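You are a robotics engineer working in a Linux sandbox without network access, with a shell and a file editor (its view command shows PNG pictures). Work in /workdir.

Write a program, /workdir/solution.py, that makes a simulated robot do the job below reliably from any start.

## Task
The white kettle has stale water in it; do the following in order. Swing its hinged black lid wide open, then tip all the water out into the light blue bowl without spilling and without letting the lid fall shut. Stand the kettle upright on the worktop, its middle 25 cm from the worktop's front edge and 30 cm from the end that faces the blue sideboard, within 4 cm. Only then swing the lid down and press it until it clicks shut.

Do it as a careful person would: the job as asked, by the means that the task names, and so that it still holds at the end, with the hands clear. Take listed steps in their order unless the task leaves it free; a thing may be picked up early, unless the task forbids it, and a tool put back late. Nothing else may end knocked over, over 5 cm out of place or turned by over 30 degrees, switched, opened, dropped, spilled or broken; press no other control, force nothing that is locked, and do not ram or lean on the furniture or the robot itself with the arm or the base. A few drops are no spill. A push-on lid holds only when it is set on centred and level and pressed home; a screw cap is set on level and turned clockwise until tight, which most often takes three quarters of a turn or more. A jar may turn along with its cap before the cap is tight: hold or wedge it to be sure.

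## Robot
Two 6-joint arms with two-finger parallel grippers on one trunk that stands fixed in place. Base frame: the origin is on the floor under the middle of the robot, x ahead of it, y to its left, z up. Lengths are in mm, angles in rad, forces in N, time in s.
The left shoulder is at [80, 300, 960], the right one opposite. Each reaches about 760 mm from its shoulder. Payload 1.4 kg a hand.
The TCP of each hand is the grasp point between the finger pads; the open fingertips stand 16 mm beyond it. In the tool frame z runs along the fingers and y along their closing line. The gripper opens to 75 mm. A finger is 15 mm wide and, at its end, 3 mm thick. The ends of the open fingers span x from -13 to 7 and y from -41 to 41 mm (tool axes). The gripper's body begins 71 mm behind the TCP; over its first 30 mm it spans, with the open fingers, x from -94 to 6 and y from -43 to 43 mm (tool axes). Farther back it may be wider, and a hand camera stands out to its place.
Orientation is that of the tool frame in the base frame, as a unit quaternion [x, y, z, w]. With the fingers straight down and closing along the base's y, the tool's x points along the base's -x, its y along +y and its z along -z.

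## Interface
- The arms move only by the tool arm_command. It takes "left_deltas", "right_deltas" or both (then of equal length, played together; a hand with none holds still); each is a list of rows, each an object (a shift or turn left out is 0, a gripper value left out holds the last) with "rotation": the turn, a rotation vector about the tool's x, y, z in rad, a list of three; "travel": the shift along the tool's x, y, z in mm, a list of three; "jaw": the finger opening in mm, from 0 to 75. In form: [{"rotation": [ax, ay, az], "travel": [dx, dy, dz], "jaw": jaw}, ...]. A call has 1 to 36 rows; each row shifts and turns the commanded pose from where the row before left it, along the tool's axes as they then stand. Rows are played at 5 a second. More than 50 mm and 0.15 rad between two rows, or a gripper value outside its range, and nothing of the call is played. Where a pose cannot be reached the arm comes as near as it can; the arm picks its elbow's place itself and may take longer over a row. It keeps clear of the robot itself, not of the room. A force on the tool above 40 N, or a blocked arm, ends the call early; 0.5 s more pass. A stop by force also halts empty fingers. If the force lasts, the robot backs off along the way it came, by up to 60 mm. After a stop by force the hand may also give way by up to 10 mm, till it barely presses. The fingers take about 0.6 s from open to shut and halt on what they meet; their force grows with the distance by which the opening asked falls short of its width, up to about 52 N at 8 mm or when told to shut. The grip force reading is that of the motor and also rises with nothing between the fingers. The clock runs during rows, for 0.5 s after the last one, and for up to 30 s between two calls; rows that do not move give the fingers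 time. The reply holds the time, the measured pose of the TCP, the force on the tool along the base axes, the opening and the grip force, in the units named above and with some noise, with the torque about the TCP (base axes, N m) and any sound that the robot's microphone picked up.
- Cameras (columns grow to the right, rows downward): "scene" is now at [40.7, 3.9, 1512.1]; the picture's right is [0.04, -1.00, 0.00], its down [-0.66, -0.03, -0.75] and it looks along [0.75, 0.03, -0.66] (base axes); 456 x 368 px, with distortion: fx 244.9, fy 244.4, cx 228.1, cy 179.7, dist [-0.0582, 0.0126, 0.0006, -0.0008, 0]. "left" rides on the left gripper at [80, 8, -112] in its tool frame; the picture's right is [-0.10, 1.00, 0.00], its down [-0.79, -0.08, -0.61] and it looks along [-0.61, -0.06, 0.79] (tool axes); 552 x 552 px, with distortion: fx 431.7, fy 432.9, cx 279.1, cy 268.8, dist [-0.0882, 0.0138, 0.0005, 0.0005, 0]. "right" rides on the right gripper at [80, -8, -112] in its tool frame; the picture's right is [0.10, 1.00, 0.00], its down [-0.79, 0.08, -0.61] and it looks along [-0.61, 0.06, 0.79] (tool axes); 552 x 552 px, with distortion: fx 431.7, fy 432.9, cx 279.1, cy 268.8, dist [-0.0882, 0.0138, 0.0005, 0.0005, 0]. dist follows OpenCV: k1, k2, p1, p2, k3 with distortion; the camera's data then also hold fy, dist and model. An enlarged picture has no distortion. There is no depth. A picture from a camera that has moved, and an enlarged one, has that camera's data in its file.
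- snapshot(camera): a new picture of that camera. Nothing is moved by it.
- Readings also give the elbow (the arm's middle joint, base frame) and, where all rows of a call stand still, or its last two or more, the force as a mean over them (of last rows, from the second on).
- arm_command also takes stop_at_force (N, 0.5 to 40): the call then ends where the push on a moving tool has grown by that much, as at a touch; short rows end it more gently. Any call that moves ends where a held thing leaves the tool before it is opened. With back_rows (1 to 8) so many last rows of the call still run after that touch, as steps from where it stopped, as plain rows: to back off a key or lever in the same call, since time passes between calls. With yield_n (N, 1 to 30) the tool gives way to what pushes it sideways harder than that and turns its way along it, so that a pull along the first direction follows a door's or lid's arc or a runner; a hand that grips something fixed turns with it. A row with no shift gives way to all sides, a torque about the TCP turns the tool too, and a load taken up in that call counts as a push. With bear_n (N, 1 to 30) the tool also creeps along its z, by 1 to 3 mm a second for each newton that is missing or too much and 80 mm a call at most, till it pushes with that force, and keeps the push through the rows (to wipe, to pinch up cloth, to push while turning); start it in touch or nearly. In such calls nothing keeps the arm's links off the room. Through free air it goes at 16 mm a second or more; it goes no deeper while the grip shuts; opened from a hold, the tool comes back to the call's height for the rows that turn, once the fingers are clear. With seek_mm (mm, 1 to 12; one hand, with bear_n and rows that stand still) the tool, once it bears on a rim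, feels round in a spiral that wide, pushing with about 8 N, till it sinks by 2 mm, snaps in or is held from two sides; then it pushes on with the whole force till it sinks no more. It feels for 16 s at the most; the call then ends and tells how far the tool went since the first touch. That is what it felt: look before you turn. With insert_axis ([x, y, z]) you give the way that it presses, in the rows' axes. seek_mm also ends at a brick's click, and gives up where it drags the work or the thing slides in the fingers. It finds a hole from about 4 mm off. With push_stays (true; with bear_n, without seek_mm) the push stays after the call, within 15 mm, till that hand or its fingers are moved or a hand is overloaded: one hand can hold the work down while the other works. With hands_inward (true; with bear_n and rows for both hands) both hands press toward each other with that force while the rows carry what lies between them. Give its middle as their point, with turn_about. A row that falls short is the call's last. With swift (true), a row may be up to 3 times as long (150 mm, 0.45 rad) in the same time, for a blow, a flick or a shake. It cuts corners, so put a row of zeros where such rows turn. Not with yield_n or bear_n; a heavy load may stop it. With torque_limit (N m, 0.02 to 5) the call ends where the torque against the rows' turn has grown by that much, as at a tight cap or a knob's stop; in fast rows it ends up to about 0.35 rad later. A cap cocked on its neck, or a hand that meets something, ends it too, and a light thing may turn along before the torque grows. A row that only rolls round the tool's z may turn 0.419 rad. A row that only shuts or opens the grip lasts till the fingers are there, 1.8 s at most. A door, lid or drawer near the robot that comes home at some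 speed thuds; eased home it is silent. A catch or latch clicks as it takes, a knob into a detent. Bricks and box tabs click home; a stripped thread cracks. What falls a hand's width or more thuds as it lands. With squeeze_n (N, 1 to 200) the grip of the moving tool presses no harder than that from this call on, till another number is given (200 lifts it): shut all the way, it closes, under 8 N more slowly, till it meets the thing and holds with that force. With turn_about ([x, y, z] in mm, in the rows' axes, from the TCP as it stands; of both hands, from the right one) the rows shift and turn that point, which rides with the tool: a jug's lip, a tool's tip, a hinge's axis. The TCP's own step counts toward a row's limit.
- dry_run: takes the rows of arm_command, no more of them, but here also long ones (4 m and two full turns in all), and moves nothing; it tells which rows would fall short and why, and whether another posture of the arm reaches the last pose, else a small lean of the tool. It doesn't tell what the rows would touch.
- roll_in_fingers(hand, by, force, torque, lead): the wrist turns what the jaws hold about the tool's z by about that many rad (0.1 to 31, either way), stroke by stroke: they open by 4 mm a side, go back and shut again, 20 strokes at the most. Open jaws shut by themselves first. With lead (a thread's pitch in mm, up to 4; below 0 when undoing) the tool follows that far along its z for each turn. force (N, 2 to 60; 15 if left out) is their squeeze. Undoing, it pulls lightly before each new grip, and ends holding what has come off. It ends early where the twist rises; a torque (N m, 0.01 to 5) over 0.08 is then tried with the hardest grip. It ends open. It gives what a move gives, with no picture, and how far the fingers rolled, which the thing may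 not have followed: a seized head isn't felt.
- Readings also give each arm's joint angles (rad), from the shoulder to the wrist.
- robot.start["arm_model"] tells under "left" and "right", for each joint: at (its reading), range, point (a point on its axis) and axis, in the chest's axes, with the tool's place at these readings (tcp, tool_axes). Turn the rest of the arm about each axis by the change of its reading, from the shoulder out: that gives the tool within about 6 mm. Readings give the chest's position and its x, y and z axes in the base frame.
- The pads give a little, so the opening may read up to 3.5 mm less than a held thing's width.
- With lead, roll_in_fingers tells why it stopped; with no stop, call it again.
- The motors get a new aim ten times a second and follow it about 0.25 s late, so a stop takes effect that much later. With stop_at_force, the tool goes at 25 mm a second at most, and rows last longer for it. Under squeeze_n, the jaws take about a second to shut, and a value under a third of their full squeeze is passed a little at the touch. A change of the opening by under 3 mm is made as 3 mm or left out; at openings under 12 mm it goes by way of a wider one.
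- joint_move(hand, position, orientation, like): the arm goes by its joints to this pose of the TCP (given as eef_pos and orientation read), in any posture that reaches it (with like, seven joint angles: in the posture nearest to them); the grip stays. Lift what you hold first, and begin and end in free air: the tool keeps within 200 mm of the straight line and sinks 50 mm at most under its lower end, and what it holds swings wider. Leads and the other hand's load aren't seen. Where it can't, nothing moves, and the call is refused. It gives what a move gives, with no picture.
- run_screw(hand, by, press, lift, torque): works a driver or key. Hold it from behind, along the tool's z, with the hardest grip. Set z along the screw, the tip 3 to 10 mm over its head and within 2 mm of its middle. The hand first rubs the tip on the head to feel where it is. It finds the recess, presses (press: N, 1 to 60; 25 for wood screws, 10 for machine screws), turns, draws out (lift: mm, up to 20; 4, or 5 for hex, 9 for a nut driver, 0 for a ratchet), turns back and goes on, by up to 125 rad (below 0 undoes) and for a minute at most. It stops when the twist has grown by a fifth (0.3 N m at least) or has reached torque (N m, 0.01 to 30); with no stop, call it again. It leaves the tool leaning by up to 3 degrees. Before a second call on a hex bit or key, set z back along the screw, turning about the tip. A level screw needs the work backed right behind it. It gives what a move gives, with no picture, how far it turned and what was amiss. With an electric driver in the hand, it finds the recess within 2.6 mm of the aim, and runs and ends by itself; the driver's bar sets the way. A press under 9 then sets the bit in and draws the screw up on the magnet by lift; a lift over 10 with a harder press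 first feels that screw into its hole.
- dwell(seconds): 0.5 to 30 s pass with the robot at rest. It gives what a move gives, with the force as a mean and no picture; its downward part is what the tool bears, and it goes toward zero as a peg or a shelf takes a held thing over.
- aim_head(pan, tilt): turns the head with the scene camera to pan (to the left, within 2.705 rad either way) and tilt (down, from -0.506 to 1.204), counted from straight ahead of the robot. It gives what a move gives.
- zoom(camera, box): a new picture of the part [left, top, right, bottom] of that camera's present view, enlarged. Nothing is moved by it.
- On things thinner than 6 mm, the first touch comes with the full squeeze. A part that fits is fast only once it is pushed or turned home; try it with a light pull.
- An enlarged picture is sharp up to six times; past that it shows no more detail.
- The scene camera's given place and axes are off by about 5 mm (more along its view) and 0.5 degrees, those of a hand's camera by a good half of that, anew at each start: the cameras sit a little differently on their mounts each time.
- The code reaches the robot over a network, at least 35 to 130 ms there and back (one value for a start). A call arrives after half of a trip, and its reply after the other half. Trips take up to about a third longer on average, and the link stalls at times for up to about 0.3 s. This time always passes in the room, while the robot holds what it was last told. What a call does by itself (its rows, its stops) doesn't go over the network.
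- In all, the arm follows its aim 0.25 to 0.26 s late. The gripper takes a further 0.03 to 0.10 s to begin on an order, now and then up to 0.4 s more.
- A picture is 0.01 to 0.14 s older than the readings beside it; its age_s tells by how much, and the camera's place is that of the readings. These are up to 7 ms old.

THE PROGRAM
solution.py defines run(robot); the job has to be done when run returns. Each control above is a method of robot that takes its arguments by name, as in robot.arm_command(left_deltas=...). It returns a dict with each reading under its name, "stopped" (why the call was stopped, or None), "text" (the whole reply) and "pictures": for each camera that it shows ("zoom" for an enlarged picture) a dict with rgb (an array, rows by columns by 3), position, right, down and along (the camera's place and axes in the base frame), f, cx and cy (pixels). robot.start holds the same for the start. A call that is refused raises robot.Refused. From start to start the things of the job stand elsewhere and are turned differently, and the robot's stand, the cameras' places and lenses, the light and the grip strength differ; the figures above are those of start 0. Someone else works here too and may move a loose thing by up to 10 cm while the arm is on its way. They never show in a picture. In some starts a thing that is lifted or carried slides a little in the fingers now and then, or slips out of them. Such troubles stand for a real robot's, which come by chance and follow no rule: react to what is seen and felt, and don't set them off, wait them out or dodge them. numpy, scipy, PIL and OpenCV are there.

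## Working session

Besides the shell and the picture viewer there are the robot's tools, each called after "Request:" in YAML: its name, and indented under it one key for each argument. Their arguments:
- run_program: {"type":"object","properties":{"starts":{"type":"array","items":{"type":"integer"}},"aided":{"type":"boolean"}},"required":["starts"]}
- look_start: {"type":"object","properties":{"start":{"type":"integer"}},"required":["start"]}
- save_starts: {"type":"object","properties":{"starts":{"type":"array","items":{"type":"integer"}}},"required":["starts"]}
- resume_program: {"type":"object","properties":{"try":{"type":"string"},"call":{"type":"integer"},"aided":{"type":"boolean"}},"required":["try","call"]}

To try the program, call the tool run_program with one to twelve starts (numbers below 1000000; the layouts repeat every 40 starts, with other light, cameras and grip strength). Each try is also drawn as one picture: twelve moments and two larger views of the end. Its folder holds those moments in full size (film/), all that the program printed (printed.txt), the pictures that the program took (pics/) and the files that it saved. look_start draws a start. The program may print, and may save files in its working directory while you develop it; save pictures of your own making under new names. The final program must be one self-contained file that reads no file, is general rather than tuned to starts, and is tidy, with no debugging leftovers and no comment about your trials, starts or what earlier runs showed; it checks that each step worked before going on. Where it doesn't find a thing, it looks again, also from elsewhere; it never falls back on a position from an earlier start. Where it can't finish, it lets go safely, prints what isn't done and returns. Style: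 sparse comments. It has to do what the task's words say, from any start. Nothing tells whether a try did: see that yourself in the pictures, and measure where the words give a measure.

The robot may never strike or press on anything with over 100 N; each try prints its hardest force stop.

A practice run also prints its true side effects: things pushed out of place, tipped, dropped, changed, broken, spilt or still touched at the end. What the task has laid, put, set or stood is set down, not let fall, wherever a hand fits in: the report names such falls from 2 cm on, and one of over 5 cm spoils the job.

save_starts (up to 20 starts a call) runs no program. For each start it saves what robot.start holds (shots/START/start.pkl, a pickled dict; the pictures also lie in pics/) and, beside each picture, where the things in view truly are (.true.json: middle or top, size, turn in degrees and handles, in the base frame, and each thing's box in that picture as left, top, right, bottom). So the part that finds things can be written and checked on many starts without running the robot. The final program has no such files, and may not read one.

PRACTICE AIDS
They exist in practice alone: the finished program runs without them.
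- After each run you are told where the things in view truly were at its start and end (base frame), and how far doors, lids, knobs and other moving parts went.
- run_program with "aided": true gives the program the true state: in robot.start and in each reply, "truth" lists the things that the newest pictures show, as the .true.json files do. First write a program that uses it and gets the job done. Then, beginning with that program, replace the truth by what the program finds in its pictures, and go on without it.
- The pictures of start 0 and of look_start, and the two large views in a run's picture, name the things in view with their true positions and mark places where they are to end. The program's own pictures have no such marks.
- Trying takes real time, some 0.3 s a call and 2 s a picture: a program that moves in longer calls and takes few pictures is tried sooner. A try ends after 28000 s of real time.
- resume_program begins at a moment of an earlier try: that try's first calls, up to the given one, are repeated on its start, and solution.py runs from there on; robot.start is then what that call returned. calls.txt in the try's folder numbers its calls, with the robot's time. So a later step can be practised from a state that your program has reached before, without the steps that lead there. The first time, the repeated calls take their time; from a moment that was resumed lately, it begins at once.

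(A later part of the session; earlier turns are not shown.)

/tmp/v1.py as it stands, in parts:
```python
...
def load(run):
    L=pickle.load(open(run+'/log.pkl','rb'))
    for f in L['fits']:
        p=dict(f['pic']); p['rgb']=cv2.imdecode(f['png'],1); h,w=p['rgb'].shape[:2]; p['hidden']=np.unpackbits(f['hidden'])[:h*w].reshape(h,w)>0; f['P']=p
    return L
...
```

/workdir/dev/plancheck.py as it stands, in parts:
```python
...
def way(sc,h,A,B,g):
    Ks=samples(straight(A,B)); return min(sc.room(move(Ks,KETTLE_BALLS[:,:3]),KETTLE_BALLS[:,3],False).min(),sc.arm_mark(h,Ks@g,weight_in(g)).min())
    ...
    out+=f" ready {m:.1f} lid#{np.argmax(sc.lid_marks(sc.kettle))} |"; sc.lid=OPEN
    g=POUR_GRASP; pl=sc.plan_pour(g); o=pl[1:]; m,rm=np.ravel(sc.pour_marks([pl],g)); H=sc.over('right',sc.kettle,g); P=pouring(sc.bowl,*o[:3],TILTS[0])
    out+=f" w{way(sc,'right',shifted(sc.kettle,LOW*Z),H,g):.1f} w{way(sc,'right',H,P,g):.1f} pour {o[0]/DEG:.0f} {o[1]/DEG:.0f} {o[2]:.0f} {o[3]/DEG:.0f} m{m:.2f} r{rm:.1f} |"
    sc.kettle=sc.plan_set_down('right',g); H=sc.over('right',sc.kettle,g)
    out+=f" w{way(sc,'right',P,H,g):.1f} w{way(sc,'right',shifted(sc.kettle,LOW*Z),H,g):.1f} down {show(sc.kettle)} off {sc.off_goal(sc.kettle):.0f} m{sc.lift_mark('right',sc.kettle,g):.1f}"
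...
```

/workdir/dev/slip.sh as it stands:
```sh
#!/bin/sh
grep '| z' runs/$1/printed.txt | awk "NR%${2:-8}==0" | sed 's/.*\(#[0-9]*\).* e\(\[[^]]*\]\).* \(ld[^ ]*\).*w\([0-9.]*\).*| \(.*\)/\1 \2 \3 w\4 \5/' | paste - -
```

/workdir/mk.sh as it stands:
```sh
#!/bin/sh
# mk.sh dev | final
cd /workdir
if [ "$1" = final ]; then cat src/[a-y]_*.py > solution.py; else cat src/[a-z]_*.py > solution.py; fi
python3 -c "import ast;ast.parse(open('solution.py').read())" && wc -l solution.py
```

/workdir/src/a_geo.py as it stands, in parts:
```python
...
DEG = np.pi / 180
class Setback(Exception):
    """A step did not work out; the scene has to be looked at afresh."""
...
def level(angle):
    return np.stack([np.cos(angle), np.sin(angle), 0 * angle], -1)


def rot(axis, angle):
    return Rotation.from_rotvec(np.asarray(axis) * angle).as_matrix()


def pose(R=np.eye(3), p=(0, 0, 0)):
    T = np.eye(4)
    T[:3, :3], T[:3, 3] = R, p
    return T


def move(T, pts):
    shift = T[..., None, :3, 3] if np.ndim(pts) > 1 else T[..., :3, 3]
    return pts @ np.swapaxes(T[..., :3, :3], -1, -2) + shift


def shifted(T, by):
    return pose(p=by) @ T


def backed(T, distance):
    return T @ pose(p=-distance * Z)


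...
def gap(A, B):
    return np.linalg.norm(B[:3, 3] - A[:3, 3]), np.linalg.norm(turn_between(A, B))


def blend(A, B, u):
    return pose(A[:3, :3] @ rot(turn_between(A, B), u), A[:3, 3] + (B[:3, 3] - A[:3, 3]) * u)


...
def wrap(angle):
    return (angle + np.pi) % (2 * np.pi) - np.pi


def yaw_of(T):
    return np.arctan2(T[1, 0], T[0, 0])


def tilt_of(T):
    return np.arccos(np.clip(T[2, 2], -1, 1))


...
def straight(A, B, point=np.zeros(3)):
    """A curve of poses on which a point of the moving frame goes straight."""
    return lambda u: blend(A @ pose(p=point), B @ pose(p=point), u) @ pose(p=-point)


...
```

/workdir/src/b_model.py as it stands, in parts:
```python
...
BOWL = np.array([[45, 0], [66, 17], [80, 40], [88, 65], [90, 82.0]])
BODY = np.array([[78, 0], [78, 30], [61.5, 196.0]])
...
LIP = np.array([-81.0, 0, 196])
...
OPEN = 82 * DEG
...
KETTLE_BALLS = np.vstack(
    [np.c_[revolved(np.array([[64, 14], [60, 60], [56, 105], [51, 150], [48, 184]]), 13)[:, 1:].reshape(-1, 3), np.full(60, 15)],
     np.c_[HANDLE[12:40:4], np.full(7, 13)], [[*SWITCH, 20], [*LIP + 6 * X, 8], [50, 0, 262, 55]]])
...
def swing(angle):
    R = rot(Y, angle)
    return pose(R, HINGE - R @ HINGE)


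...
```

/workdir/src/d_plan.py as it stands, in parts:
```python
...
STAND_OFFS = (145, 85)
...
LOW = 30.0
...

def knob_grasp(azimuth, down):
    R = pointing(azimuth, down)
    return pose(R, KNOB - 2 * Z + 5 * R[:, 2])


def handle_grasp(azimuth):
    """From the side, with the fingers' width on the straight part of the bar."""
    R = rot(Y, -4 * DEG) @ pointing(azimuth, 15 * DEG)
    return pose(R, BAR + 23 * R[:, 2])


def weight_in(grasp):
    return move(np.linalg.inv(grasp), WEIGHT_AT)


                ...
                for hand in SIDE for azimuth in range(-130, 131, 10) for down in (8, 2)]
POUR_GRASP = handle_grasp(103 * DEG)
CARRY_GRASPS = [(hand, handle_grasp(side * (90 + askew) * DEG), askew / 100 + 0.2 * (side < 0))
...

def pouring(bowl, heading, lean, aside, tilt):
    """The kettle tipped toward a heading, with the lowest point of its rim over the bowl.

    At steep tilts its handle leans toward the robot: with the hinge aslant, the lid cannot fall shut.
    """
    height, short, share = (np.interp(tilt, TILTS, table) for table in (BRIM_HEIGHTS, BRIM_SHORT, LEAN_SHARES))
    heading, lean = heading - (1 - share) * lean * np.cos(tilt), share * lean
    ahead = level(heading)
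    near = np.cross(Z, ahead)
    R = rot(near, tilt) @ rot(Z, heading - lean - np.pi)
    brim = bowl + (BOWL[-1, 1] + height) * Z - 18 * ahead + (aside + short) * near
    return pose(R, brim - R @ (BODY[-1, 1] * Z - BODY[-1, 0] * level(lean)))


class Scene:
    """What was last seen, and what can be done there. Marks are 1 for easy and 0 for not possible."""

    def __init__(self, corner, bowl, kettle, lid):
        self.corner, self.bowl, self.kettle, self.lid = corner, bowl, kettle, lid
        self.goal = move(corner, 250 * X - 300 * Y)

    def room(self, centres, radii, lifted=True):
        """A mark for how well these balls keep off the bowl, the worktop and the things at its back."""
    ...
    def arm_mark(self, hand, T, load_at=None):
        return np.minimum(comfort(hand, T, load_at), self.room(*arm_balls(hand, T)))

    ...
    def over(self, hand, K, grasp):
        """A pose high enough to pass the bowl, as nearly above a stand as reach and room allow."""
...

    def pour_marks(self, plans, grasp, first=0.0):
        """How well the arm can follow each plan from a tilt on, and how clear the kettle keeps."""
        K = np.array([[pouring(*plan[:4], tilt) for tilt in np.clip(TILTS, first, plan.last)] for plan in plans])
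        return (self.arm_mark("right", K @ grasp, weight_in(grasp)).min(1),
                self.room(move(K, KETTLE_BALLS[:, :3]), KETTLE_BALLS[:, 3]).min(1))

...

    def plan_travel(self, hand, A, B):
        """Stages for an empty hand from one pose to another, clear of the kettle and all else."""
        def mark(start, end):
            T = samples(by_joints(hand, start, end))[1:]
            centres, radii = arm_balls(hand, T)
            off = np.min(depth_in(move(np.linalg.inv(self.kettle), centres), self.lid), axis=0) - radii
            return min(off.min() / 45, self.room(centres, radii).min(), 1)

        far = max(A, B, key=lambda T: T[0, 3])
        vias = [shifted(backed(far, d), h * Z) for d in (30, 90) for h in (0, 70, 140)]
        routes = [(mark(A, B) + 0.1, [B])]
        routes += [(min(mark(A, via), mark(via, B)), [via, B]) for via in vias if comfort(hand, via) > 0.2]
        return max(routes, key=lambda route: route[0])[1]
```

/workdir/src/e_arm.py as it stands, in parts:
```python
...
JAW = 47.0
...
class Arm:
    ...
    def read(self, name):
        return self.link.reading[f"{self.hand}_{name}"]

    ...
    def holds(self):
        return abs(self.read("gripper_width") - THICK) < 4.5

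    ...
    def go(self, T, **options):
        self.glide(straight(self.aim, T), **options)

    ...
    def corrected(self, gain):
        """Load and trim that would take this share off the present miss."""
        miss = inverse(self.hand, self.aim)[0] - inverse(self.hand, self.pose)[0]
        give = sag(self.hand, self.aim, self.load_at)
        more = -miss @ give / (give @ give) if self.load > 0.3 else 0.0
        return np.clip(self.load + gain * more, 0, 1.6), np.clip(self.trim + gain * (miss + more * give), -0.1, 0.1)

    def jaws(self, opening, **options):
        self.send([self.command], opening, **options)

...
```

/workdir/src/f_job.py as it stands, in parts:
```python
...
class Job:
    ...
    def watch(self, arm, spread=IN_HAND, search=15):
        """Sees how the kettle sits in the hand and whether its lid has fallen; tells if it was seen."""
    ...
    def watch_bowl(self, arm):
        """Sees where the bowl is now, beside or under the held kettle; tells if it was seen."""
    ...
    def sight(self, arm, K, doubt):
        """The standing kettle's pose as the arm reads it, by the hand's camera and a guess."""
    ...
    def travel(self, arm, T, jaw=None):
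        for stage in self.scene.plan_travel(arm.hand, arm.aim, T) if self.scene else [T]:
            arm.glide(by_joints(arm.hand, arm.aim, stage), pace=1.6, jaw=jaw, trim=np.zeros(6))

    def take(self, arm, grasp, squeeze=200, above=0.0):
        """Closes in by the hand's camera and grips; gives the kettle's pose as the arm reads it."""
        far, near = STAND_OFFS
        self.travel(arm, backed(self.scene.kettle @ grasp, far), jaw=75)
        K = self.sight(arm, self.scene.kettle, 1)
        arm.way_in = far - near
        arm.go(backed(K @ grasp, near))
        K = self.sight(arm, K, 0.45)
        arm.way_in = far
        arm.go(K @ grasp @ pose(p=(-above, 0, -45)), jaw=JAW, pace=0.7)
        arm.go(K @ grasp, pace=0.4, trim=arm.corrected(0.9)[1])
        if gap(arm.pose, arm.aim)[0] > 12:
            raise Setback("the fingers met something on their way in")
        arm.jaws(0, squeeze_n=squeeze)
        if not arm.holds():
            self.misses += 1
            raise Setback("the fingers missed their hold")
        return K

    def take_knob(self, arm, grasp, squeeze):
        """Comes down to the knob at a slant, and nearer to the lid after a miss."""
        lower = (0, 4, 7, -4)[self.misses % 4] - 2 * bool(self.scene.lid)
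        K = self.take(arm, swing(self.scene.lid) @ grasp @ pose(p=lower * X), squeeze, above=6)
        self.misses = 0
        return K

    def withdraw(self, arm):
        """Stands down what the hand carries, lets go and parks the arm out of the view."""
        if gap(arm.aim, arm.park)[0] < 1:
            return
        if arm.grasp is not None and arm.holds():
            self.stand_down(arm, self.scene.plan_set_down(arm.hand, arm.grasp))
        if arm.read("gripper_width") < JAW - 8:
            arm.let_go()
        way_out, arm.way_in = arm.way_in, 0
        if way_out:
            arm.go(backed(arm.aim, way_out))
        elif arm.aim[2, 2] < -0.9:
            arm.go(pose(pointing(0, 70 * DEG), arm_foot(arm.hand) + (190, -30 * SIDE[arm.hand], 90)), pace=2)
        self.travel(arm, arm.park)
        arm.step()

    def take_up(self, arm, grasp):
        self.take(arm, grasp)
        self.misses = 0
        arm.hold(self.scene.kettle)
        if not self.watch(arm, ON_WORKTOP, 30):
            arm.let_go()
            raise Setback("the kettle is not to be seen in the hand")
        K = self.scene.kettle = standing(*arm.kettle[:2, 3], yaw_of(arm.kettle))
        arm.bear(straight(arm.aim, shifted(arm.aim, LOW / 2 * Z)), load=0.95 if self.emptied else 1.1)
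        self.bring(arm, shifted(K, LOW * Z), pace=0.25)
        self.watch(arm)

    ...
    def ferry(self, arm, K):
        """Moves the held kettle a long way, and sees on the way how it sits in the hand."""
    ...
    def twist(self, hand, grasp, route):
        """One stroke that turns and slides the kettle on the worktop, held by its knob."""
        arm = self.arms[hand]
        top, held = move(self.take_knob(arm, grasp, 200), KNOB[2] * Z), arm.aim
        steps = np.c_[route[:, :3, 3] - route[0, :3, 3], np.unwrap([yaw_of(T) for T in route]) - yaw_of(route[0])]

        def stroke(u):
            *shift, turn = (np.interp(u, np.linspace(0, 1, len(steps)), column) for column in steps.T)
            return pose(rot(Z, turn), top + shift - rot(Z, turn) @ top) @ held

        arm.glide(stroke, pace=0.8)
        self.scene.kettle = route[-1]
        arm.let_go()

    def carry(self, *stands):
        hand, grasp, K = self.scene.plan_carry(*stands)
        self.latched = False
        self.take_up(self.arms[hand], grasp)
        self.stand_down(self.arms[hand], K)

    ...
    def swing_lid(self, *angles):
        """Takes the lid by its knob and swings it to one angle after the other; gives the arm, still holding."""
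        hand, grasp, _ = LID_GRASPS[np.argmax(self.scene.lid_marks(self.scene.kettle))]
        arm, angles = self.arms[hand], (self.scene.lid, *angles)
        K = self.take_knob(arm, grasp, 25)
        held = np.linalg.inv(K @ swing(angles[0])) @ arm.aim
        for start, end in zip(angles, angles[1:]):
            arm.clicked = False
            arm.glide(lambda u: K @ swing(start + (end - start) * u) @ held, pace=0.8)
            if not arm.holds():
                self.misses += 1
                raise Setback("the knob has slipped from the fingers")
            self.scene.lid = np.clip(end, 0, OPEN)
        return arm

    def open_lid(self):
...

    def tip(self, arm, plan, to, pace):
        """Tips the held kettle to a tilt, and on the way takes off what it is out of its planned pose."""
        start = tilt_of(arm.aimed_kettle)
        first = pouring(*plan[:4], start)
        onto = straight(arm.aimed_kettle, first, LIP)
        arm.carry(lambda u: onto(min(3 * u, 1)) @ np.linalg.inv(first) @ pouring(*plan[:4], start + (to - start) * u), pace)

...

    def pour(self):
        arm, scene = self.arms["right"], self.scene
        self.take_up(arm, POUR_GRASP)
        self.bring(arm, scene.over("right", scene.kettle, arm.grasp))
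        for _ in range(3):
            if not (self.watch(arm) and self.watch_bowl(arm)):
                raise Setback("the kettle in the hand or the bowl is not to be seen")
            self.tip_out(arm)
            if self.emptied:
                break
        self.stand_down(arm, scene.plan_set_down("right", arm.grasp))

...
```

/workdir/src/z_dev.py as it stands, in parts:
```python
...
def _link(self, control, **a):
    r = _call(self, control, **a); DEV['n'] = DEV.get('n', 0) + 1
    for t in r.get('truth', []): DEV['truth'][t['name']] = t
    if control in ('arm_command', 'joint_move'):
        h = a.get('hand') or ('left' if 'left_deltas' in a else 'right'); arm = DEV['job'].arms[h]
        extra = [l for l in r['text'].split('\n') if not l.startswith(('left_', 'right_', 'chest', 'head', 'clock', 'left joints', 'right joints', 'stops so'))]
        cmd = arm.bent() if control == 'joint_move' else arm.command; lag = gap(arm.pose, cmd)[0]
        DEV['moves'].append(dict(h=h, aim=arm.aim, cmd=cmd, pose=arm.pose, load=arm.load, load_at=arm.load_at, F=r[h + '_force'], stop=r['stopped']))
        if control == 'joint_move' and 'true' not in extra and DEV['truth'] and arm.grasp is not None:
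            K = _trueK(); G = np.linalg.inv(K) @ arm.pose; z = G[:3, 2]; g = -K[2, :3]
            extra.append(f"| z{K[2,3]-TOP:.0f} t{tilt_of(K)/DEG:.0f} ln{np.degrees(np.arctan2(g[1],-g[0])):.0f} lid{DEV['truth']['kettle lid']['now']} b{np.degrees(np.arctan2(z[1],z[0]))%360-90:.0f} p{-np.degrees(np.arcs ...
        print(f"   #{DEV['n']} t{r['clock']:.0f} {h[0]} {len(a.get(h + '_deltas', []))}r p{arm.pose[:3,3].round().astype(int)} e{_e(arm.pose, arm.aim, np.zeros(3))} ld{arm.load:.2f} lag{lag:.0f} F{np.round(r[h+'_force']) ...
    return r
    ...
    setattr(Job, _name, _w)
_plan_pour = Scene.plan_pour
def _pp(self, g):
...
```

```bash
cd /workdir && python3 - <<'EOF'
def sub(f,a,b,n=1):
    s=open(f).read(); assert s.count(a)>=1,(f,a); open(f,'w').write(s.replace(a,b) if n==0 else s.replace(a,b,n))
def between(f,a,b,new):
    s=open(f).read(); i=s.index(a); j=s.index(b,i); open(f,'w').write(s[:i]+new+s[j:])
f='src/a_geo.py'
between(f,'def rot(','def move(','''def rot(axis, angle):
    vector = np.asarray(axis) * np.asarray(angle)[..., None]
    return Rotation.from_rotvec(vector.reshape(-1, 3)).as_matrix().reshape(*vector.shape, 3)


def pose(R=np.eye(3), p=(0, 0, 0)):
    T = np.zeros((*R.shape[:-2], 4, 4))
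    T[..., :3, :3], T[..., :3, 3], T[..., 3, 3] = R, p, 1
    return T


''')
f='src/d_plan.py'
between(f,'TILTS = ','def knob_grasp','''# The stages of pouring. At steep tilts the handle leans toward the robot, so that the hinge is
# aslant and the lid cannot fall shut. The brim is the rim's lowest point, where the water leaves.
TILTS = np.array([20, 34, 48, 60, 70, 79, 87, 95, 102, 108]) * DEG
LEANS = np.array([0, 0, 4, 22, 29, 31, 31, 30, 27, 22]) * DEG
BRIM_HEIGHTS = np.array([230, 164, 105, 79, 60, 46, 37, 32, 30, 29])  # over the bowl's rim
BRIM_LEEWAY = np.array([60, 50, 40, 24, 16, 16, 16, 16, 16, 16])


''')
sub(f,'handle_grasp(103 * DEG)','handle_grasp(112 * DEG)')
between(f,'def pouring(','class Scene','''def pouring(bowl, stance):
    """The kettle's pose for a stance: heading, lean, the brim's offset toward the robot, and tilt."""
    heading, lean, aside, tilt = np.moveaxis(stance, -1, 0)
    near = np.cross(Z, level(heading))
    R = rot(near, tilt) @ rot(Z, heading - lean - np.pi)
    height = BOWL[-1, 1] + np.interp(tilt, TILTS, BRIM_HEIGHTS)
    brim = bowl + height[..., None] * Z - 18 * level(heading) + aside[..., None] * near
    return pose(R, brim - np.einsum("...ij,...j->...i", R, BODY[-1, 1] * Z - BODY[-1, 0] * level(lean)))


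''')
between(f,'    def pour_marks','    def plan_travel','''    def plan_stance(self, bowl, grasp, stance, stages):
        """The first stance of the easiest way from this stance through these stages, with its mark."""
        heading, lean, aside = np.array(list(itertools.product(np.arange(35, 151, 5) * DEG,
                                                               np.arange(-5, 11, 5) * DEG, (-1, 0, 1, 2)))).T
        stances = np.array([np.c_[heading, LEANS[i] + lean, 4 + BRIM_LEEWAY[i] * aside, TILTS[i] + 0 * lean] for i in stages])
        K = pouring(bowl, stances)
        marks = self.arm_mark("right", K @ grasp, weight_in(grasp))
        room = self.room(move(K, KETTLE_BALLS[:, :3]), KETTLE_BALLS[:, 3])
        costs = abs(lean) / (25 * DEG) + aside ** 2 / 8 - marks.clip(max=0.9) - room.clip(max=0.7) + 3 * (marks < 0.15)
        to_go = 0
        for before, after, cost in list(zip([stance[None], *stances], stances, costs))[::-1]:
            table = (((before[:, None] - after)[..., :3] / [30 * DEG, 40 * DEG, 80]) ** 2).sum(-1) + cost + to_go
            to_go = table.min(1)
        return stances[0, np.argmin(table)], marks[0, np.argmin(table)]

''')
f='src/f_job.py'
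between(f,'    def tip(self','    def pour(self','''    def tip(self, arm, bowl, stance, to, pace):
        """Tips the held kettle from one stance to the next, and early on takes off what it is out of its pose."""
        first = pouring(bowl, stance)
        onto = straight(arm.aimed_kettle, first, LIP)
        arm.carry(lambda u: onto(min(3 * u, 1)) @ np.linalg.inv(first) @ pouring(bowl, stance + (to - stance) * u), pace)
        return to

    def tip_out(self, arm):
        """Empties the kettle and tips it back; tips it back at once where the bowl has moved away."""
        scene, bowl, stages = self.scene, self.scene.bowl, range(len(TILTS))
        stance, _ = scene.plan_stance(bowl, arm.grasp, np.array([wrap(yaw_of(arm.kettle) + np.pi), 0, 40, 0]), stages)
        self.ferry(arm, pouring(bowl, stance))
        try:
            for i in stages[1:]:
                dry = TILTS[i] < 65 * DEG
                if not self.watch(arm) and dry:
                    raise Setback("the kettle is not to be seen in the hand")
                if not scene.lid:
                    raise Setback("the lid has fallen shut")
                if TILTS[i] < 90 * DEG and not self.watch_bowl(arm) and dry:
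                    raise Setback("the bowl is not to be seen")
                if np.linalg.norm(scene.bowl - bowl) > 20:
                    return
                to, mark = scene.plan_stance(bowl, arm.grasp, stance, stages[i:])
                if mark < -0.1:
                    raise Setback("the arm cannot tip the kettle further with this hold")
                stance = self.tip(arm, bowl, stance, to, 0.7 if dry else 0.4)
            time.sleep(4)
            self.watch(arm)
            self.emptied = tilt_of(arm.kettle) > 102 * DEG
        finally:
            back = [i for i in (7, 4, 2, 0) if TILTS[i] < stance[3]]
            while back and arm.holds():
                stance = self.tip(arm, bowl, stance, scene.plan_stance(bowl, arm.grasp, stance, back)[0], 0.8)
                self.watch(arm)
                back.pop(0)

''')
between(f,'    def take(self','    def withdraw','''    def take(self, arm, grasp, squeeze=200, above=0.0):
        """Closes in by the hand's camera and grips; gives the kettle's pose for this arm's readings."""
        far, near = STAND_OFFS
        seen = self.scene.kettle
        self.travel(arm, backed(seen @ grasp, far), jaw=75)
        K = self.sight(arm, seen, 1)
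        arm.way_in = far - near
        arm.go(backed(K @ grasp, near) @ pose(p=-above / 2 * X))
        K = self.sight(arm, K, 0.45)
        if gap(K, seen)[1] > 12 * DEG:
            raise Setback("the kettle has been turned")
        # A wrist that is askew of its reading sees the way to go askew as well.
        axes, target, tcp = blend(K, seen, 0.7)[:3, :3], K @ grasp, arm.pose[:3, 3]
        target[:3, 3] = tcp + axes @ K[:3, :3].T @ (target[:3, 3] - tcp)
        arm.way_in = far
        arm.go(target @ pose(p=(-above, 0, -45)), jaw=JAW, pace=0.7)
        arm.go(target, pace=0.4, trim=arm.corrected(0.9)[1])
        if gap(arm.pose, arm.aim)[0] > 14:
            raise Setback("the fingers met something on their way in")
        arm.jaws(0, squeeze_n=squeeze)
        if not arm.holds():
            raise Setback("the fingers missed their hold")
        return pose(axes, target[:3, 3] - axes @ grasp[:3, 3])

    def take_knob(self, arm, grasp, squeeze):
        """Comes down to the knob at a slant, so low as to brush the lid; after a miss at another height."""
        lower = (4, 8, 0, 11)[self.misses % 4] - 3 * bool(self.scene.lid)
        self.misses += 1
        return self.take(arm, swing(self.scene.lid) @ grasp @ pose(p=lower * X), squeeze, above=6 + max(lower, 0))

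''')
sub(f,'''        self.take(arm, grasp)
        self.misses = 0
''','''        self.take(arm, grasp)
''')
sub(f,'''        self.scene.kettle = route[-1]
''','''        self.scene.kettle, self.misses = route[-1], 0
''')
sub(f,'''                self.misses += 1
                raise Setback("the knob''','''                raise Setback("the knob''')
sub(f,'''            self.scene.lid = np.clip(end, 0, OPEN)
''','''            self.scene.lid = np.clip(end, 0, OPEN)
        self.misses = 0
''')
f='src/z_dev.py'
between(f,'_plan_pour = ','_init = ','''_plan_stance = Scene.plan_stance
def _pp(self, *a):
    r = _plan_stance(self, *a); print('  stance', (r[0] / [DEG, DEG, 1, DEG]).round(), 'mark %.2f' % r[1]); return r
Scene.plan_stance = _pp
''')
sub(f,"w{r[h+'_gripper_width']}\"","w{r[h+'_gripper_width']} g{r[h+'_grip_force']:.0f}\"")
f='dev/plancheck.py'
between(f,"    g=POUR_GRASP;","    sc.kettle=sc.plan_set_down",'''    g=POUR_GRASP; H=sc.over('right',sc.kettle,g); st=np.array([wrap(yaw_of(H)+np.pi),0,40,0]); S=[];M=[]
    for i in range(10):
        st,m=sc.plan_stance(sc.bowl,g,st,range(i,10)); S.append(st); M.append(m)
    S=np.array(S); P=pouring(sc.bowl,S[0]); rm=sc.room(move(pouring(sc.bowl,S),KETTLE_BALLS[:,:3]),KETTLE_BALLS[:,3]).min()
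    out+=f" w{way(sc,'right',shifted(sc.kettle,LOW*Z),H,g):.1f} w{way(sc,'right',H,P,g):.1f} pour h{(S[::3,0]/DEG).round().astype(int)} l{(S[3::2,1]/DEG).round().astype(int)} a{S[::3,2].astype(int)} m{min(M):.2f} r{rm:.1f} |"
''')
EOF
sed -i 's/w\\(\[0-9.\]\*\\)\.\*|/ w\\([0-9.]*\\).*|/' dev/slip.sh; ./mk.sh dev && python3 dev/plancheck.py 2>&1 | cut -c1-300
```

```text
1303 solution.py
0 K(585,284,7) B[549.0, -199.0] g[680. 150.] | l50->(536,260,-89) c1.3 ready 0.9 lid#0 | w0.7 w0.7 pour h[ 90 105 120 135] l[22 31 30 27] a[4 4 4 4] m0.96 r0.5 | w0.8 w0.8 down (660,130,-120) off 56 m0.8 l (687,162,-120) off 14 w0.8 lid 1.0 t2.6
1 K(589,268,-88) B[545.0, -112.0] g[680. 150.] | l61->(529,238,-110) c1.2 ready 1.0 lid#0 | w0.7 w0.7 pour h[ 80 105 120 135] l[22 31 30 32] a[4 4 4 4] m0.99 r0.5 | w0.7 w0.7 down (660,150,-110) off 40 m0.7 l (685,163,-110) off 14 w0.9 lid 1.0 t2.5
2 K(623,92,-160) B[709.0, -234.0] g[730. 150.] | l61->(593,92,-130) c1.5 ready 1.0 lid#0 | w0.8 w0.8 pour h[ 50  65  85 105] l[22 31 30 32] a[4 4 4 4] m0.43 r0.5 | w0.8 w0.8 down (590,150,-120) off 156 m1.6 l (729,163,-110) off 17 w0.7 lid 0.8 t2.8
3 K(642,130,47) B[781.0, -139.0] g[730. 150.] | l32->(642,130,-39) c1.4 l61->(642,130,-120) c1.9 ready 0.9 lid#0 | w0.7 w0.5 pour h[ 60  75  80 110] l[22 31 30 27] a[64 28 20 20] m0.25 r0.1 | w0.5 w0.8 down (590,150,-120) off 156 m1.6 l (729,163,-110) off 17 w0.7 lid 0.8 t3.8
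4 K(597,71,17) B[545.0, -221.0] g[680. 150.] | l36->(580,71,-69) c1.4 l61->(550,71,-130) c1.6 ready 1.0 lid#0 | w1.4 w1.4 pour h[ 60  80 100 120] l[22 31 30 32] a[4 4 4 4] m0.90 r0.5 | w0.8 w0.8 down (660,130,-120) off 56 m0.8 l (687,162,-120) off 14 w0.8 lid 1.0 t3.0
5 K(626,122,-180) B[661.0, -86.0] g[680. 150.] | l61->(566,122,-130) c1.8 ready 1.0 lid#0 | w0.8 w0.8 pour h[ 55  70  90 115] l[22 31 30 27] a[ 4  4  4 20] m0.20 r0.5 | w0.8 w0.8 down (540,150,-120) off 156 m1.6 l (691,159,-140) off 14 w0.8 lid 0.9 t2.0
7 K(584,231,-73) B[639.0, -210.0] g[680. 150.] | l61->(554,201,-120) c1.7 ready 1.0 lid#0 | w0.8 w0.8 pour h[ 65  80 100 120] l[22 31 30 32] a[ 4  4  4 20] m0.88 r0.5 | w0.8 w0.8 down (660,130,-120) off 56 m0.8 l (687,162,-120) off 14 w0.8 lid 1.0 t2.1
8 K(649,181,80) B[654.0, -160.0] g[730. 150.] | l27->(623,181,-7) c1.5 l49->(599,181,-97) c1.6 ready 0.9 lid#0 | w0.7 w0.7 pour h[ 75  85 105 125] l[22 31 30 32] a[4 4 4 4] m0.86 r0.5 | w0.8 w0.8 down (590,150,-120) off 156 m1.6 l (729,163,-110) off 17 w0.7 lid 0.8 t3.1
9 K(623,-10,156) B[673.0, -303.0] g[680.  50.] | r32->(623,-10,-171) c1.8 l61->(623,-10,-140) c1.9 ready 0.9 lid#0 | w1.1 w1.1 pour h[ 45  70  85 100] l[22 31 30 32] a[4 4 4 4] m0.47 r0.5 | w0.7 w0.7 down (685,63,-110) off 14 m0.9 lid 0.9 t2.7
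10 K(716,110,-174) B[585.0, -252.0] g[730. 150.] | CARRY l(686,80,-120) w1.1 ready 0.9 lid#0 | w0.7 w0.7 pour h[ 65  80 100 115] l[22 31 30 32] a[4 4 4 4] m0.84 r0.5 | w0.8 w0.8 down (590,150,-120) off 156 m1.6 l (729,163,-110) off 17 w0.7 lid 0.8 t2.8
11 K(511,66,-54) B[547.0, -226.0] g[680. 150.] | l61->(541,66,-130) c0.8 ready 1.0 lid#0 | w1.6 w1.6 pour h[ 60  80 100 120] l[22 31 30 32] a[4 4 4 4] m0.92 r0.5 | w0.8 w0.8 down (660,130,-120) off 56 m0.8 l (687,162,-120) off 14 w0.8 lid 1.0 t2.2
12 K(586,135,-145) B[564.0, -171.0] g[680. 150.] | l61->(556,135,-120) c1.7 ready 1.0 lid#0 | w0.9 w0.9 pour h[ 65  80 100 125] l[22 31 30 32] a[4 4 4 4] m0.87 r0.5 | w0.8 w0.8 down (660,130,-120) off 56 m0.8 l (687,162,-120) off 14 w0.8 lid 1.0 t2.0
13 K(632,70,162) B[721.0, -295.0] g[680.  50.] | l61->(632,70,-130) c1.7 ready 0.9 lid#0 | w0.8 w0.8 pour h[45 55 70 95] l[22 31 30 27] a[ 4  4  4 20] m0.18 r0.4 | w0.7 w0.7 down (685,63,-110) off 14 m0.9 lid 0.9 t2.3
14 K(534,247,-3) B[660.0, -111.0] g[680. 150.] | l50->(534,247,-90) c1.3 ready 0.9 lid#0 | w0.7 w0.7 pour h[ 90  90  95 115] l[22 31 30 27] a[64  4  4 20] m0.26 r0.5 | w0.7 w0.7 down (640,150,-120) off 59 m0.8 l (687,162,-120) off 14 w0.8 lid 1.0 t3.1
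15 K(636,236,-169) B[629.0, -177.0] g[680. 150.] | l61->(606,206,-100) c1.6 ready 0.9 lid#0 | w0.9 w0.9 pour h[ 80  90 105 120] l[22 31 30 32] a[4 4 4 4] m0.73 r0.5 | w0.8 w0.8 down (660,130,-120) off 56 m0.8 l (687,162,-120) off 14 w0.8 lid 1.0 t3.1
16 K(566,163,130) B[643.0, -137.0] g[680. 150.] | l17->(558,163,159) c1.8 r22->(558,163,-172) c1.8 l61->(558,163,-120) c1.8 ready 1.0 lid#0 | w0.7 w0.7 pour h[ 65  80 100 115] l[22 31 30 27] a[4 4 4 4] m0.29 r0.5 | w0.8 w0.8 down (660,130,-120) off 56 m0.8 l (687,162,-120) off 14 w0.8 lid 1.0 t5.4
17 K(555,146,47) B[544.0, -205.0] g[680. 150.] | l33->(555,146,-42) c1.7 l61->(555,146,-120) c1.7 ready 1.0 lid#0 | w0.7 w0.7 pour h[ 65  80 100 120] l[22 31 30 32] a[4 4 4 4] m0.83 r0.5 | w0.8 w0.8 down (660,130,-120) off 56 m0.8 l (687,162,-120) off 14 w0.8 lid 1.0 t3.4
18 K(585,62,86) B[731.0, -218.0] g[680.  50.] | l29->(571,62,153) c1.8 l61->(571,62,-130) c2.0 ready 1.0 lid#0 | w1.4 w1.4 pour h[ 50  65  70 105] l[22 31 30 22] a[64  4  4  4] m0.15 r0.1 | w0.7 w0.7 down (685,63,-110) off 14 m0.9 lid 0.9 t2.9
19 K(635,137,-174) B[561.0, -128.0] g[680. 100.] | l61->(635,137,-120) c1.6 ready 0.9 lid#0 | w0.7 w0.7 pour h[ 65  80 100 130] l[22 31 30 32] a[4 4 4 4] m0.88 r0.5 | w0.8 w0.4 down (685,113,-110) off 14 m0.6 lid 1.0 t1.8
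20 K(662,121,62) B[740.0, -222.0] g[730. 150.] | l29->(662,121,-23) c1.1 l61->(662,121,-120) c1.3 ready 0.9 lid#0 | w0.9 w0.9 pour h[ 60  70  85 100] l[22 31 30 27] a[64  4  4  4] m0.16 r0.4 | w0.8 w0.8 down (590,150,-120) off 156 m1.6 l (729,163,-110) off 17 w0.7 lid 0.8 t3.1
21 K(564,102,-110) B[534.0, -206.0] g[680. 100.] | ready 0.9 lid#0 | w1.7 w1.6 pour h[ 75  90 105 120] l[22 31 30 32] a[4 4 4 4] m0.83 r0.5 | w0.9 w0.8 down (676,114,-100) off 16 m0.8 lid 0.9 t0.8
22 K(615,178,-8) B[662.0, -234.0] g[680.  50.] | l54->(615,178,-98) c1.0 ready 0.9 lid#0 | w0.8 w0.8 pour h[ 70  80  95 110] l[22 31 30 32] a[ 4  4  4 20] m0.60 r0.5 | w0.7 w0.7 down (685,63,-110) off 14 m0.9 lid 0.9 t1.9
23 K(541,183,-75) B[666.0, -234.0] g[680.  50.] | ready 0.9 lid#0 | w0.7 w0.7 pour h[ 80  80  95 105] l[22 31 30 27] a[64  4  4  4] m0.28 r0.5 | w0.7 w0.7 down (685,63,-110) off 14 m0.9 lid 0.9 t0.9
24 K(501,12,43) B[551.0, -278.0] g[680. 100.] | l28->(514,12,-35) c0.6 l61->(544,12,-130) c0.9 ready 1.0 lid#0 | w2.1 w1.6 pour h[ 55  70  90 115] l[22 31 30 32] a[4 4 4 4] m0.96 r0.5 | w0.9 w0.8 down (676,114,-100) off 16 m0.8 lid 0.9 t3.0
25 K(700,166,-178) B[722.0, -153.0] g[730. 150.] | CARRY l(640,166,-100) w1.4 ready 0.9 lid#0 | w0.9 w0.9 pour h[ 70  75  90 110] l[22 31 30 27] a[64  4  4 20] m0.25 r0.5 | w0.8 w0.8 down (590,150,-120) off 156 m1.6 l (729,163,-110) off 17 w0.7 lid 0.8 t3.5
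26 K(561,152,126) B[594.0, -155.0] g[680. 150.] | l17->(553,152,156) c1.7 r25->(553,152,-170) c1.7 l61->(553,152,-120) c1.7 ready 1.0 lid#0 | w0.8 w0.8 pour h[ 65  80 100 125] l[22 31 30 32] a[4 4 4 4] m0.82 r0.5 | w0.8 w0.8 down (660,130,-120) off 56 m0.8 l (687,162,-120) off 14 w0.8 lid 1.0 t4.2
27 K(571,-31,75) B[762.0, -255.0] g[730. 100.] | r38->(571,-31,164) c1.0 l61->(571,-31,-140) c1.0 ready 1.0 lid#0 | w1.8 w1.2 pour h[45 60 80 95] l[22 31 30 32] a[64  4  4 20] m0.17 r0.5 | w0.9 w0.8 down (690,100,-110) off 56 m0.8 l (725,118,-120) off 20 w0.9 lid 0.5 t3.2
28 K(648,199,-73) B[687.0, -232.0] g[730. 150.] | l61->(588,169,-120) c1.4 ready 1.0 lid#0 | w0.8 w0.8 pour h[ 60  75 100 115] l[22 31 30 32] a[4 4 4 4] m0.75 r0.5 | w0.8 w0.8 down (590,150,-120) off 156 m1.6 l (729,163,-110) off 17 w0.7 lid 0.8 t2.1
29 K(527,135,-13) B[636.0, -117.0] g[680. 150.] | l53->(527,135,-106) c1.1 ready 1.0 lid#0 | w1.8 w1.4 pour h[ 75  90 105 115] l[22 31 30 32] a[4 4 4 4] m0.38 r0.5 | w0.7 w0.7 down (640,150,-120) off 59 m0.8 l (687,162,-120) off 14 w0.8 lid 1.0 t2.3
30 K(608,152,-134) B[566.0, -222.0] g[680. 150.] | l61->(608,152,-120) c2.2 ready 0.9 lid#0 | w0.9 w0.9 pour h[ 65  80 100 120] l[22 31 30 32] a[4 4 4 4] m0.90 r0.5 | w0.8 w0.8 down (660,130,-120) off 56 m0.8 l (687,162,-120) off 14 w0.8 lid 1.0 t2.1
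31 K(639,95,-72) B[582.0, -182.0] g[730. 150.] | l61->(609,95,-130) c1.8 ready 1.0 lid#0 | w0.8 w0.8 pour h[ 60  80 100 125] l[22 31 30 32] a[4 4 4 4] m0.92 r0.5 | w0.8 w0.8 down (590,150,-120) off 156 m1.6 l (729,163,-110) off 17 w0.7 lid 0.8 t2.2
32 K(608,102,-163) B[623.0, -221.0] g[730. 100.] | l61->(608,102,-130) c1.8 ready 1.0 lid#0 | w0.7 w0.7 pour h[ 60  80  95 120] l[22 31 30 32] a[4 4 4 4] m0.89 r0.5 | w0.9 w0.8 down (690,100,-110) off 56 m0.8 l (725,118,-120) off 20 w0.9 lid 0.5 t2.1
33 K(649,95,9) B[652.0, -195.0] g[730. 150.] | l42->(628,95,-86) c1.3 ready 0.9 lid#4 | w0.9 w0.9 pour h[ 85  95 110 125] l[22 31 30 32] a[64  4  4  4] m0.98 r0.6 | w0.8 w0.8 down (590,150,-120) off 156 m1.6 l (729,163,-110) off 17 w0.7 lid 0.8 t2.1
34 K(637,181,174) B[589.0, -136.0] g[680. 150.] | l61->(607,181,-110) c1.6 ready 0.9 lid#0 | w0.8 w0.8 pour h[ 80 100 115 130] l[22 31 30 32] a[4 4 4 4] m0.93 r0.5 | w0.8 w0.8 down (660,130,-100) off 54 m0.8 l (682,164,-100) off 14 w0.9 lid 1.0 t2.5
35 K(622,41,36) B[766.0, -221.0] g[730. 100.] | l32->(622,41,-50) c1.8 l61->(622,41,-130) c2.0 ready 1.0 lid#0 | w1.0 w0.9 pour h[ 55  65  80 105] l[22 31 30 22] a[64  4  4  4] m0.16 r0.1 | w0.9 w0.8 down (690,100,-110) off 56 m0.8 l (725,118,-120) off 20 w0.9 lid 0.5 t3.7
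36 K(654,112,136) B[774.0, -199.0] g[730. 150.] | l20->(654,112,55) c1.4 l31->(654,112,-33) c1.2 l61->(654,112,-120) c1.5 ready 0.9 lid#0 | w0.8 w0.8 pour h[ 55  60  75 105] l[22 31 30 27] a[64 28  4  4] m0.23 r0.1 | w0.8 w0.8 down (590,150,-120) off 156 m1.6 l (729,163,-110) off 17 w0.7 lid 0.8 t5.
37 K(560,126,123) B[537.0, -143.0] g[680. 150.] | r37->(560,126,-173) c1.8 l61->(560,126,-130) c1.8 ready 1.0 lid#0 | w0.7 w0.7 pour h[ 60  80 100 130] l[22 31 30 32] a[4 4 4 4] m0.93 r0.5 | w0.8 w0.8 down (660,130,-120) off 56 m0.8 l (687,162,-120) off 14 w0.8 lid 1.0 t4.4
38 K(639,109,111) B[749.0, -238.0] g[730. 100.] | l22->(628,109,27) c1.7 l36->(611,109,-65) c1.7 ready 0.4 lid#12 | w0.4 w0.8 pour h[ 75  65  80 100] l[22 31 30 27] a[64  4  4 20] m0.19 r0.5 | w0.8 w0.8 down (690,100,-110) off 56 m0.8 l (725,118,-120) off 20 w0.9 lid 0.5 t4.5
39 K(641,197,129) B[627.0, -245.0] g[680.  50.] | l24->(630,197,41) c0.9 l35->(613,197,-44) c0.9 l61->(613,197,-100) c1.7 ready 0.9 lid#0 | w0.9 w0.9 pour h[ 75  90 105 120] l[22 31 30 32] a[4 4 4 4] m0.87 r0.5 | w0.7 w0.7 down (685,63,-110) off 14 m0.9 lid 0.9 t5.2
```

```bash
cd /workdir && python3 - <<'EOF'
exec(open('/workdir/dev/lib.py').read())
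seen={}
for s in range(40):
    for f in glob.glob(f'/workdir/shots/{s}/pics/*.true.json'):
        t=json.load(open(f)); t=t.get('things',t) if isinstance(t,dict) else t
        for x in t: seen.setdefault(x['name'],{})[s]=x
for r in glob.glob('/workdir/runs/02[58]*/log.pkl'):
    s=int(r.split('start')[1].split('/')[0])
    for n,x in pickle.load(open(r,'rb'))['fits'][-1]['truth'].items(): seen.setdefault(n,{})[s]=x
for n,v in seen.items():
    print(n,len(v))
    if n.startswith(('tap','spray bottle','biscuit')) and 'trigger' not in n:
        for s,x in list(v.items())[:5]: print('    ',s,{k:x[k] for k in x if k in('centre','size','pivot','handles','top')}, seen['bowl'].get(s,{}).get('centre'))
EOF
```

```text
kettle lid 39
kettle 39
bowl 39
left sink counter worktop 24
kettle switch 29
sink counter cupboard door 26
spray bottle trigger 3
lid 3
spray bottle 3
     3 {'centre': [958.0, -106.0, 1045.0], 'size': [111.0, 58.0, 270.0]} [781.0, -139.0, 951.0]
     0 {'centre': [849.0, 21.0, 1045.0], 'size': [111.0, 58.0, 270.0]} [546.0, -184.0, 951.0]
     13 {'centre': [908.0, -178.0, 1045.0], 'size': [111.0, 58.0, 270.0]} [721.0, -295.0, 951.0]
biscuit tin 3
     3 {'centre': [928.0, 310.0, 952.0], 'size': [196.0, 196.0, 85.0]} [781.0, -139.0, 951.0]
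     0 {'centre': [878.0, 260.0, 952.0], 'size': [196.0, 196.0, 85.0]} [546.0, -184.0, 951.0]
     13 {'centre': [878.0, 160.0, 952.0], 'size': [196.0, 196.0, 85.0]} [721.0, -295.0, 951.0]
tap spout 3
     3 {'centre': [950.0, -550.0, 1182.0], 'handles': [[838.0, -550.0, 1146.0]], 'pivot': [1028.0, -550.0, 1002.0]} [781.0, -139.0, 951.0]
     0 {'centre': [900.0, -600.0, 1182.0], 'handles': [[788.0, -600.0, 1146.0]], 'pivot': [978.0, -600.0, 1002.0]} [546.0, -184.0, 951.0]
     13 {'centre': [900.0, -700.0, 1182.0], 'handles': [[788.0, -700.0, 1146.0]], 'pivot': [978.0, -700.0, 1002.0]} [721.0, -295.0, 951.0]
plug 3
tap lever 2
     3 {'centre': [1028.0, -610.0, 982.0], 'handles': [[1028.0, -615.0, 1048.0]], 'pivot': [1028.0, -596.0, 962.0]} [781.0, -139.0, 951.0]
     13 {'centre': [978.0, -760.0, 982.0], 'handles': [[978.0, -765.0, 1048.0]], 'pivot': [978.0, -746.0, 962.0]} [721.0, -295.0, 951.0]
```

```bash
cd /workdir && python3 - <<'EOF'
def sub(f,a,b,n=1):
    s=open(f).read(); assert s.count(a)>=1,(f,a); open(f,'w').write(s.replace(a,b) if n==0 else s.replace(a,b,n))
f='src/d_plan.py'
sub(f,'''        costs = abs(lean) / (25 * DEG) + aside ** 2 / 8 - marks.clip(max=0.9) - room.clip(max=0.7) + 3 * (marks < 0.15)
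''','''        costs = abs(lean) / (25 * DEG) + aside ** 2 / 8 + 3 * (0.9 - marks).clip(0) ** 2 + 2 * (0.7 - room).clip(0) ** 2
''')
EOF
./mk.sh dev && python3 dev/plancheck.py 2>&1 | sed 's/ g\[.*pour / /; s/ | w.*//' | awk 'NR%2==0' | cut -c1-300
```

```text
1303 solution.py
1 K(589,268,-88) B[545.0, -112.0] h[ 80 100 115 130] l[22 31 30 32] a[4 4 4 4] m0.80 r0.5
3 K(642,130,47) B[781.0, -139.0] h[ 60  75  80 120] l[22 31 30 32] a[64 28 20 20] m0.60 r0.0
5 K(626,122,-180) B[661.0, -86.0] h[ 55  70  90 120] l[22 31 30 32] a[ 4  4  4 20] m0.48 r0.3
8 K(649,181,80) B[654.0, -160.0] h[ 75  85 100 125] l[22 31 30 32] a[4 4 4 4] m0.86 r0.5
10 K(716,110,-174) B[585.0, -252.0] h[ 65  80 100 115] l[22 31 30 32] a[4 4 4 4] m0.84 r0.5
12 K(586,135,-145) B[564.0, -171.0] h[ 65  80 100 125] l[22 31 30 32] a[4 4 4 4] m0.87 r0.5
14 K(534,247,-3) B[660.0, -111.0] h[ 75  85 100 120] l[22 31 30 32] a[ 4  4  4 20] m0.55 r0.3
16 K(566,163,130) B[643.0, -137.0] h[ 65  80 100 120] l[22 31 30 32] a[ 4  4  4 20] m0.63 r0.5
18 K(585,62,86) B[731.0, -218.0] h[ 50  65  80 115] l[22 31 30 32] a[4 4 4 4] m0.71 r0.0
20 K(662,121,62) B[740.0, -222.0] h[ 60  70  85 105] l[22 31 30 32] a[64  4  4 20] m0.41 r0.4
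22 K(615,178,-8) B[662.0, -234.0] h[ 70  80  95 115] l[22 31 30 32] a[ 4  4  4 20] m0.78 r0.4
24 K(501,12,43) B[551.0, -278.0] h[ 55  70  90 110] l[22 31 30 32] a[4 4 4 4] m0.77 r0.5
26 K(561,152,126) B[594.0, -155.0] h[ 65  80 100 125] l[22 31 30 32] a[4 4 4 4] m0.82 r0.5
28 K(648,199,-73) B[687.0, -232.0] h[ 60  75  90 115] l[22 31 30 32] a[4 4 4 4] m0.75 r0.5
30 K(608,152,-134) B[566.0, -222.0] h[ 65  80 100 120] l[22 31 30 32] a[4 4 4 4] m0.90 r0.5
32 K(608,102,-163) B[623.0, -221.0] h[ 60  80 100 120] l[22 31 30 32] a[4 4 4 4] m0.89 r0.5
34 K(637,181,174) B[589.0, -136.0] h[ 80  95 110 125] l[22 31 30 32] a[4 4 4 4] m0.75 r0.5
36 K(654,112,136) B[774.0, -199.0] h[ 55  65  80 115] l[22 31 30 32] a[64 28  4 20] m0.61 r0.1
38 K(639,109,111) B[749.0, -238.0] h[ 75  70  85 110] l[22 31 30 32] a[64  4  4  4] m0.60 r0.1
```

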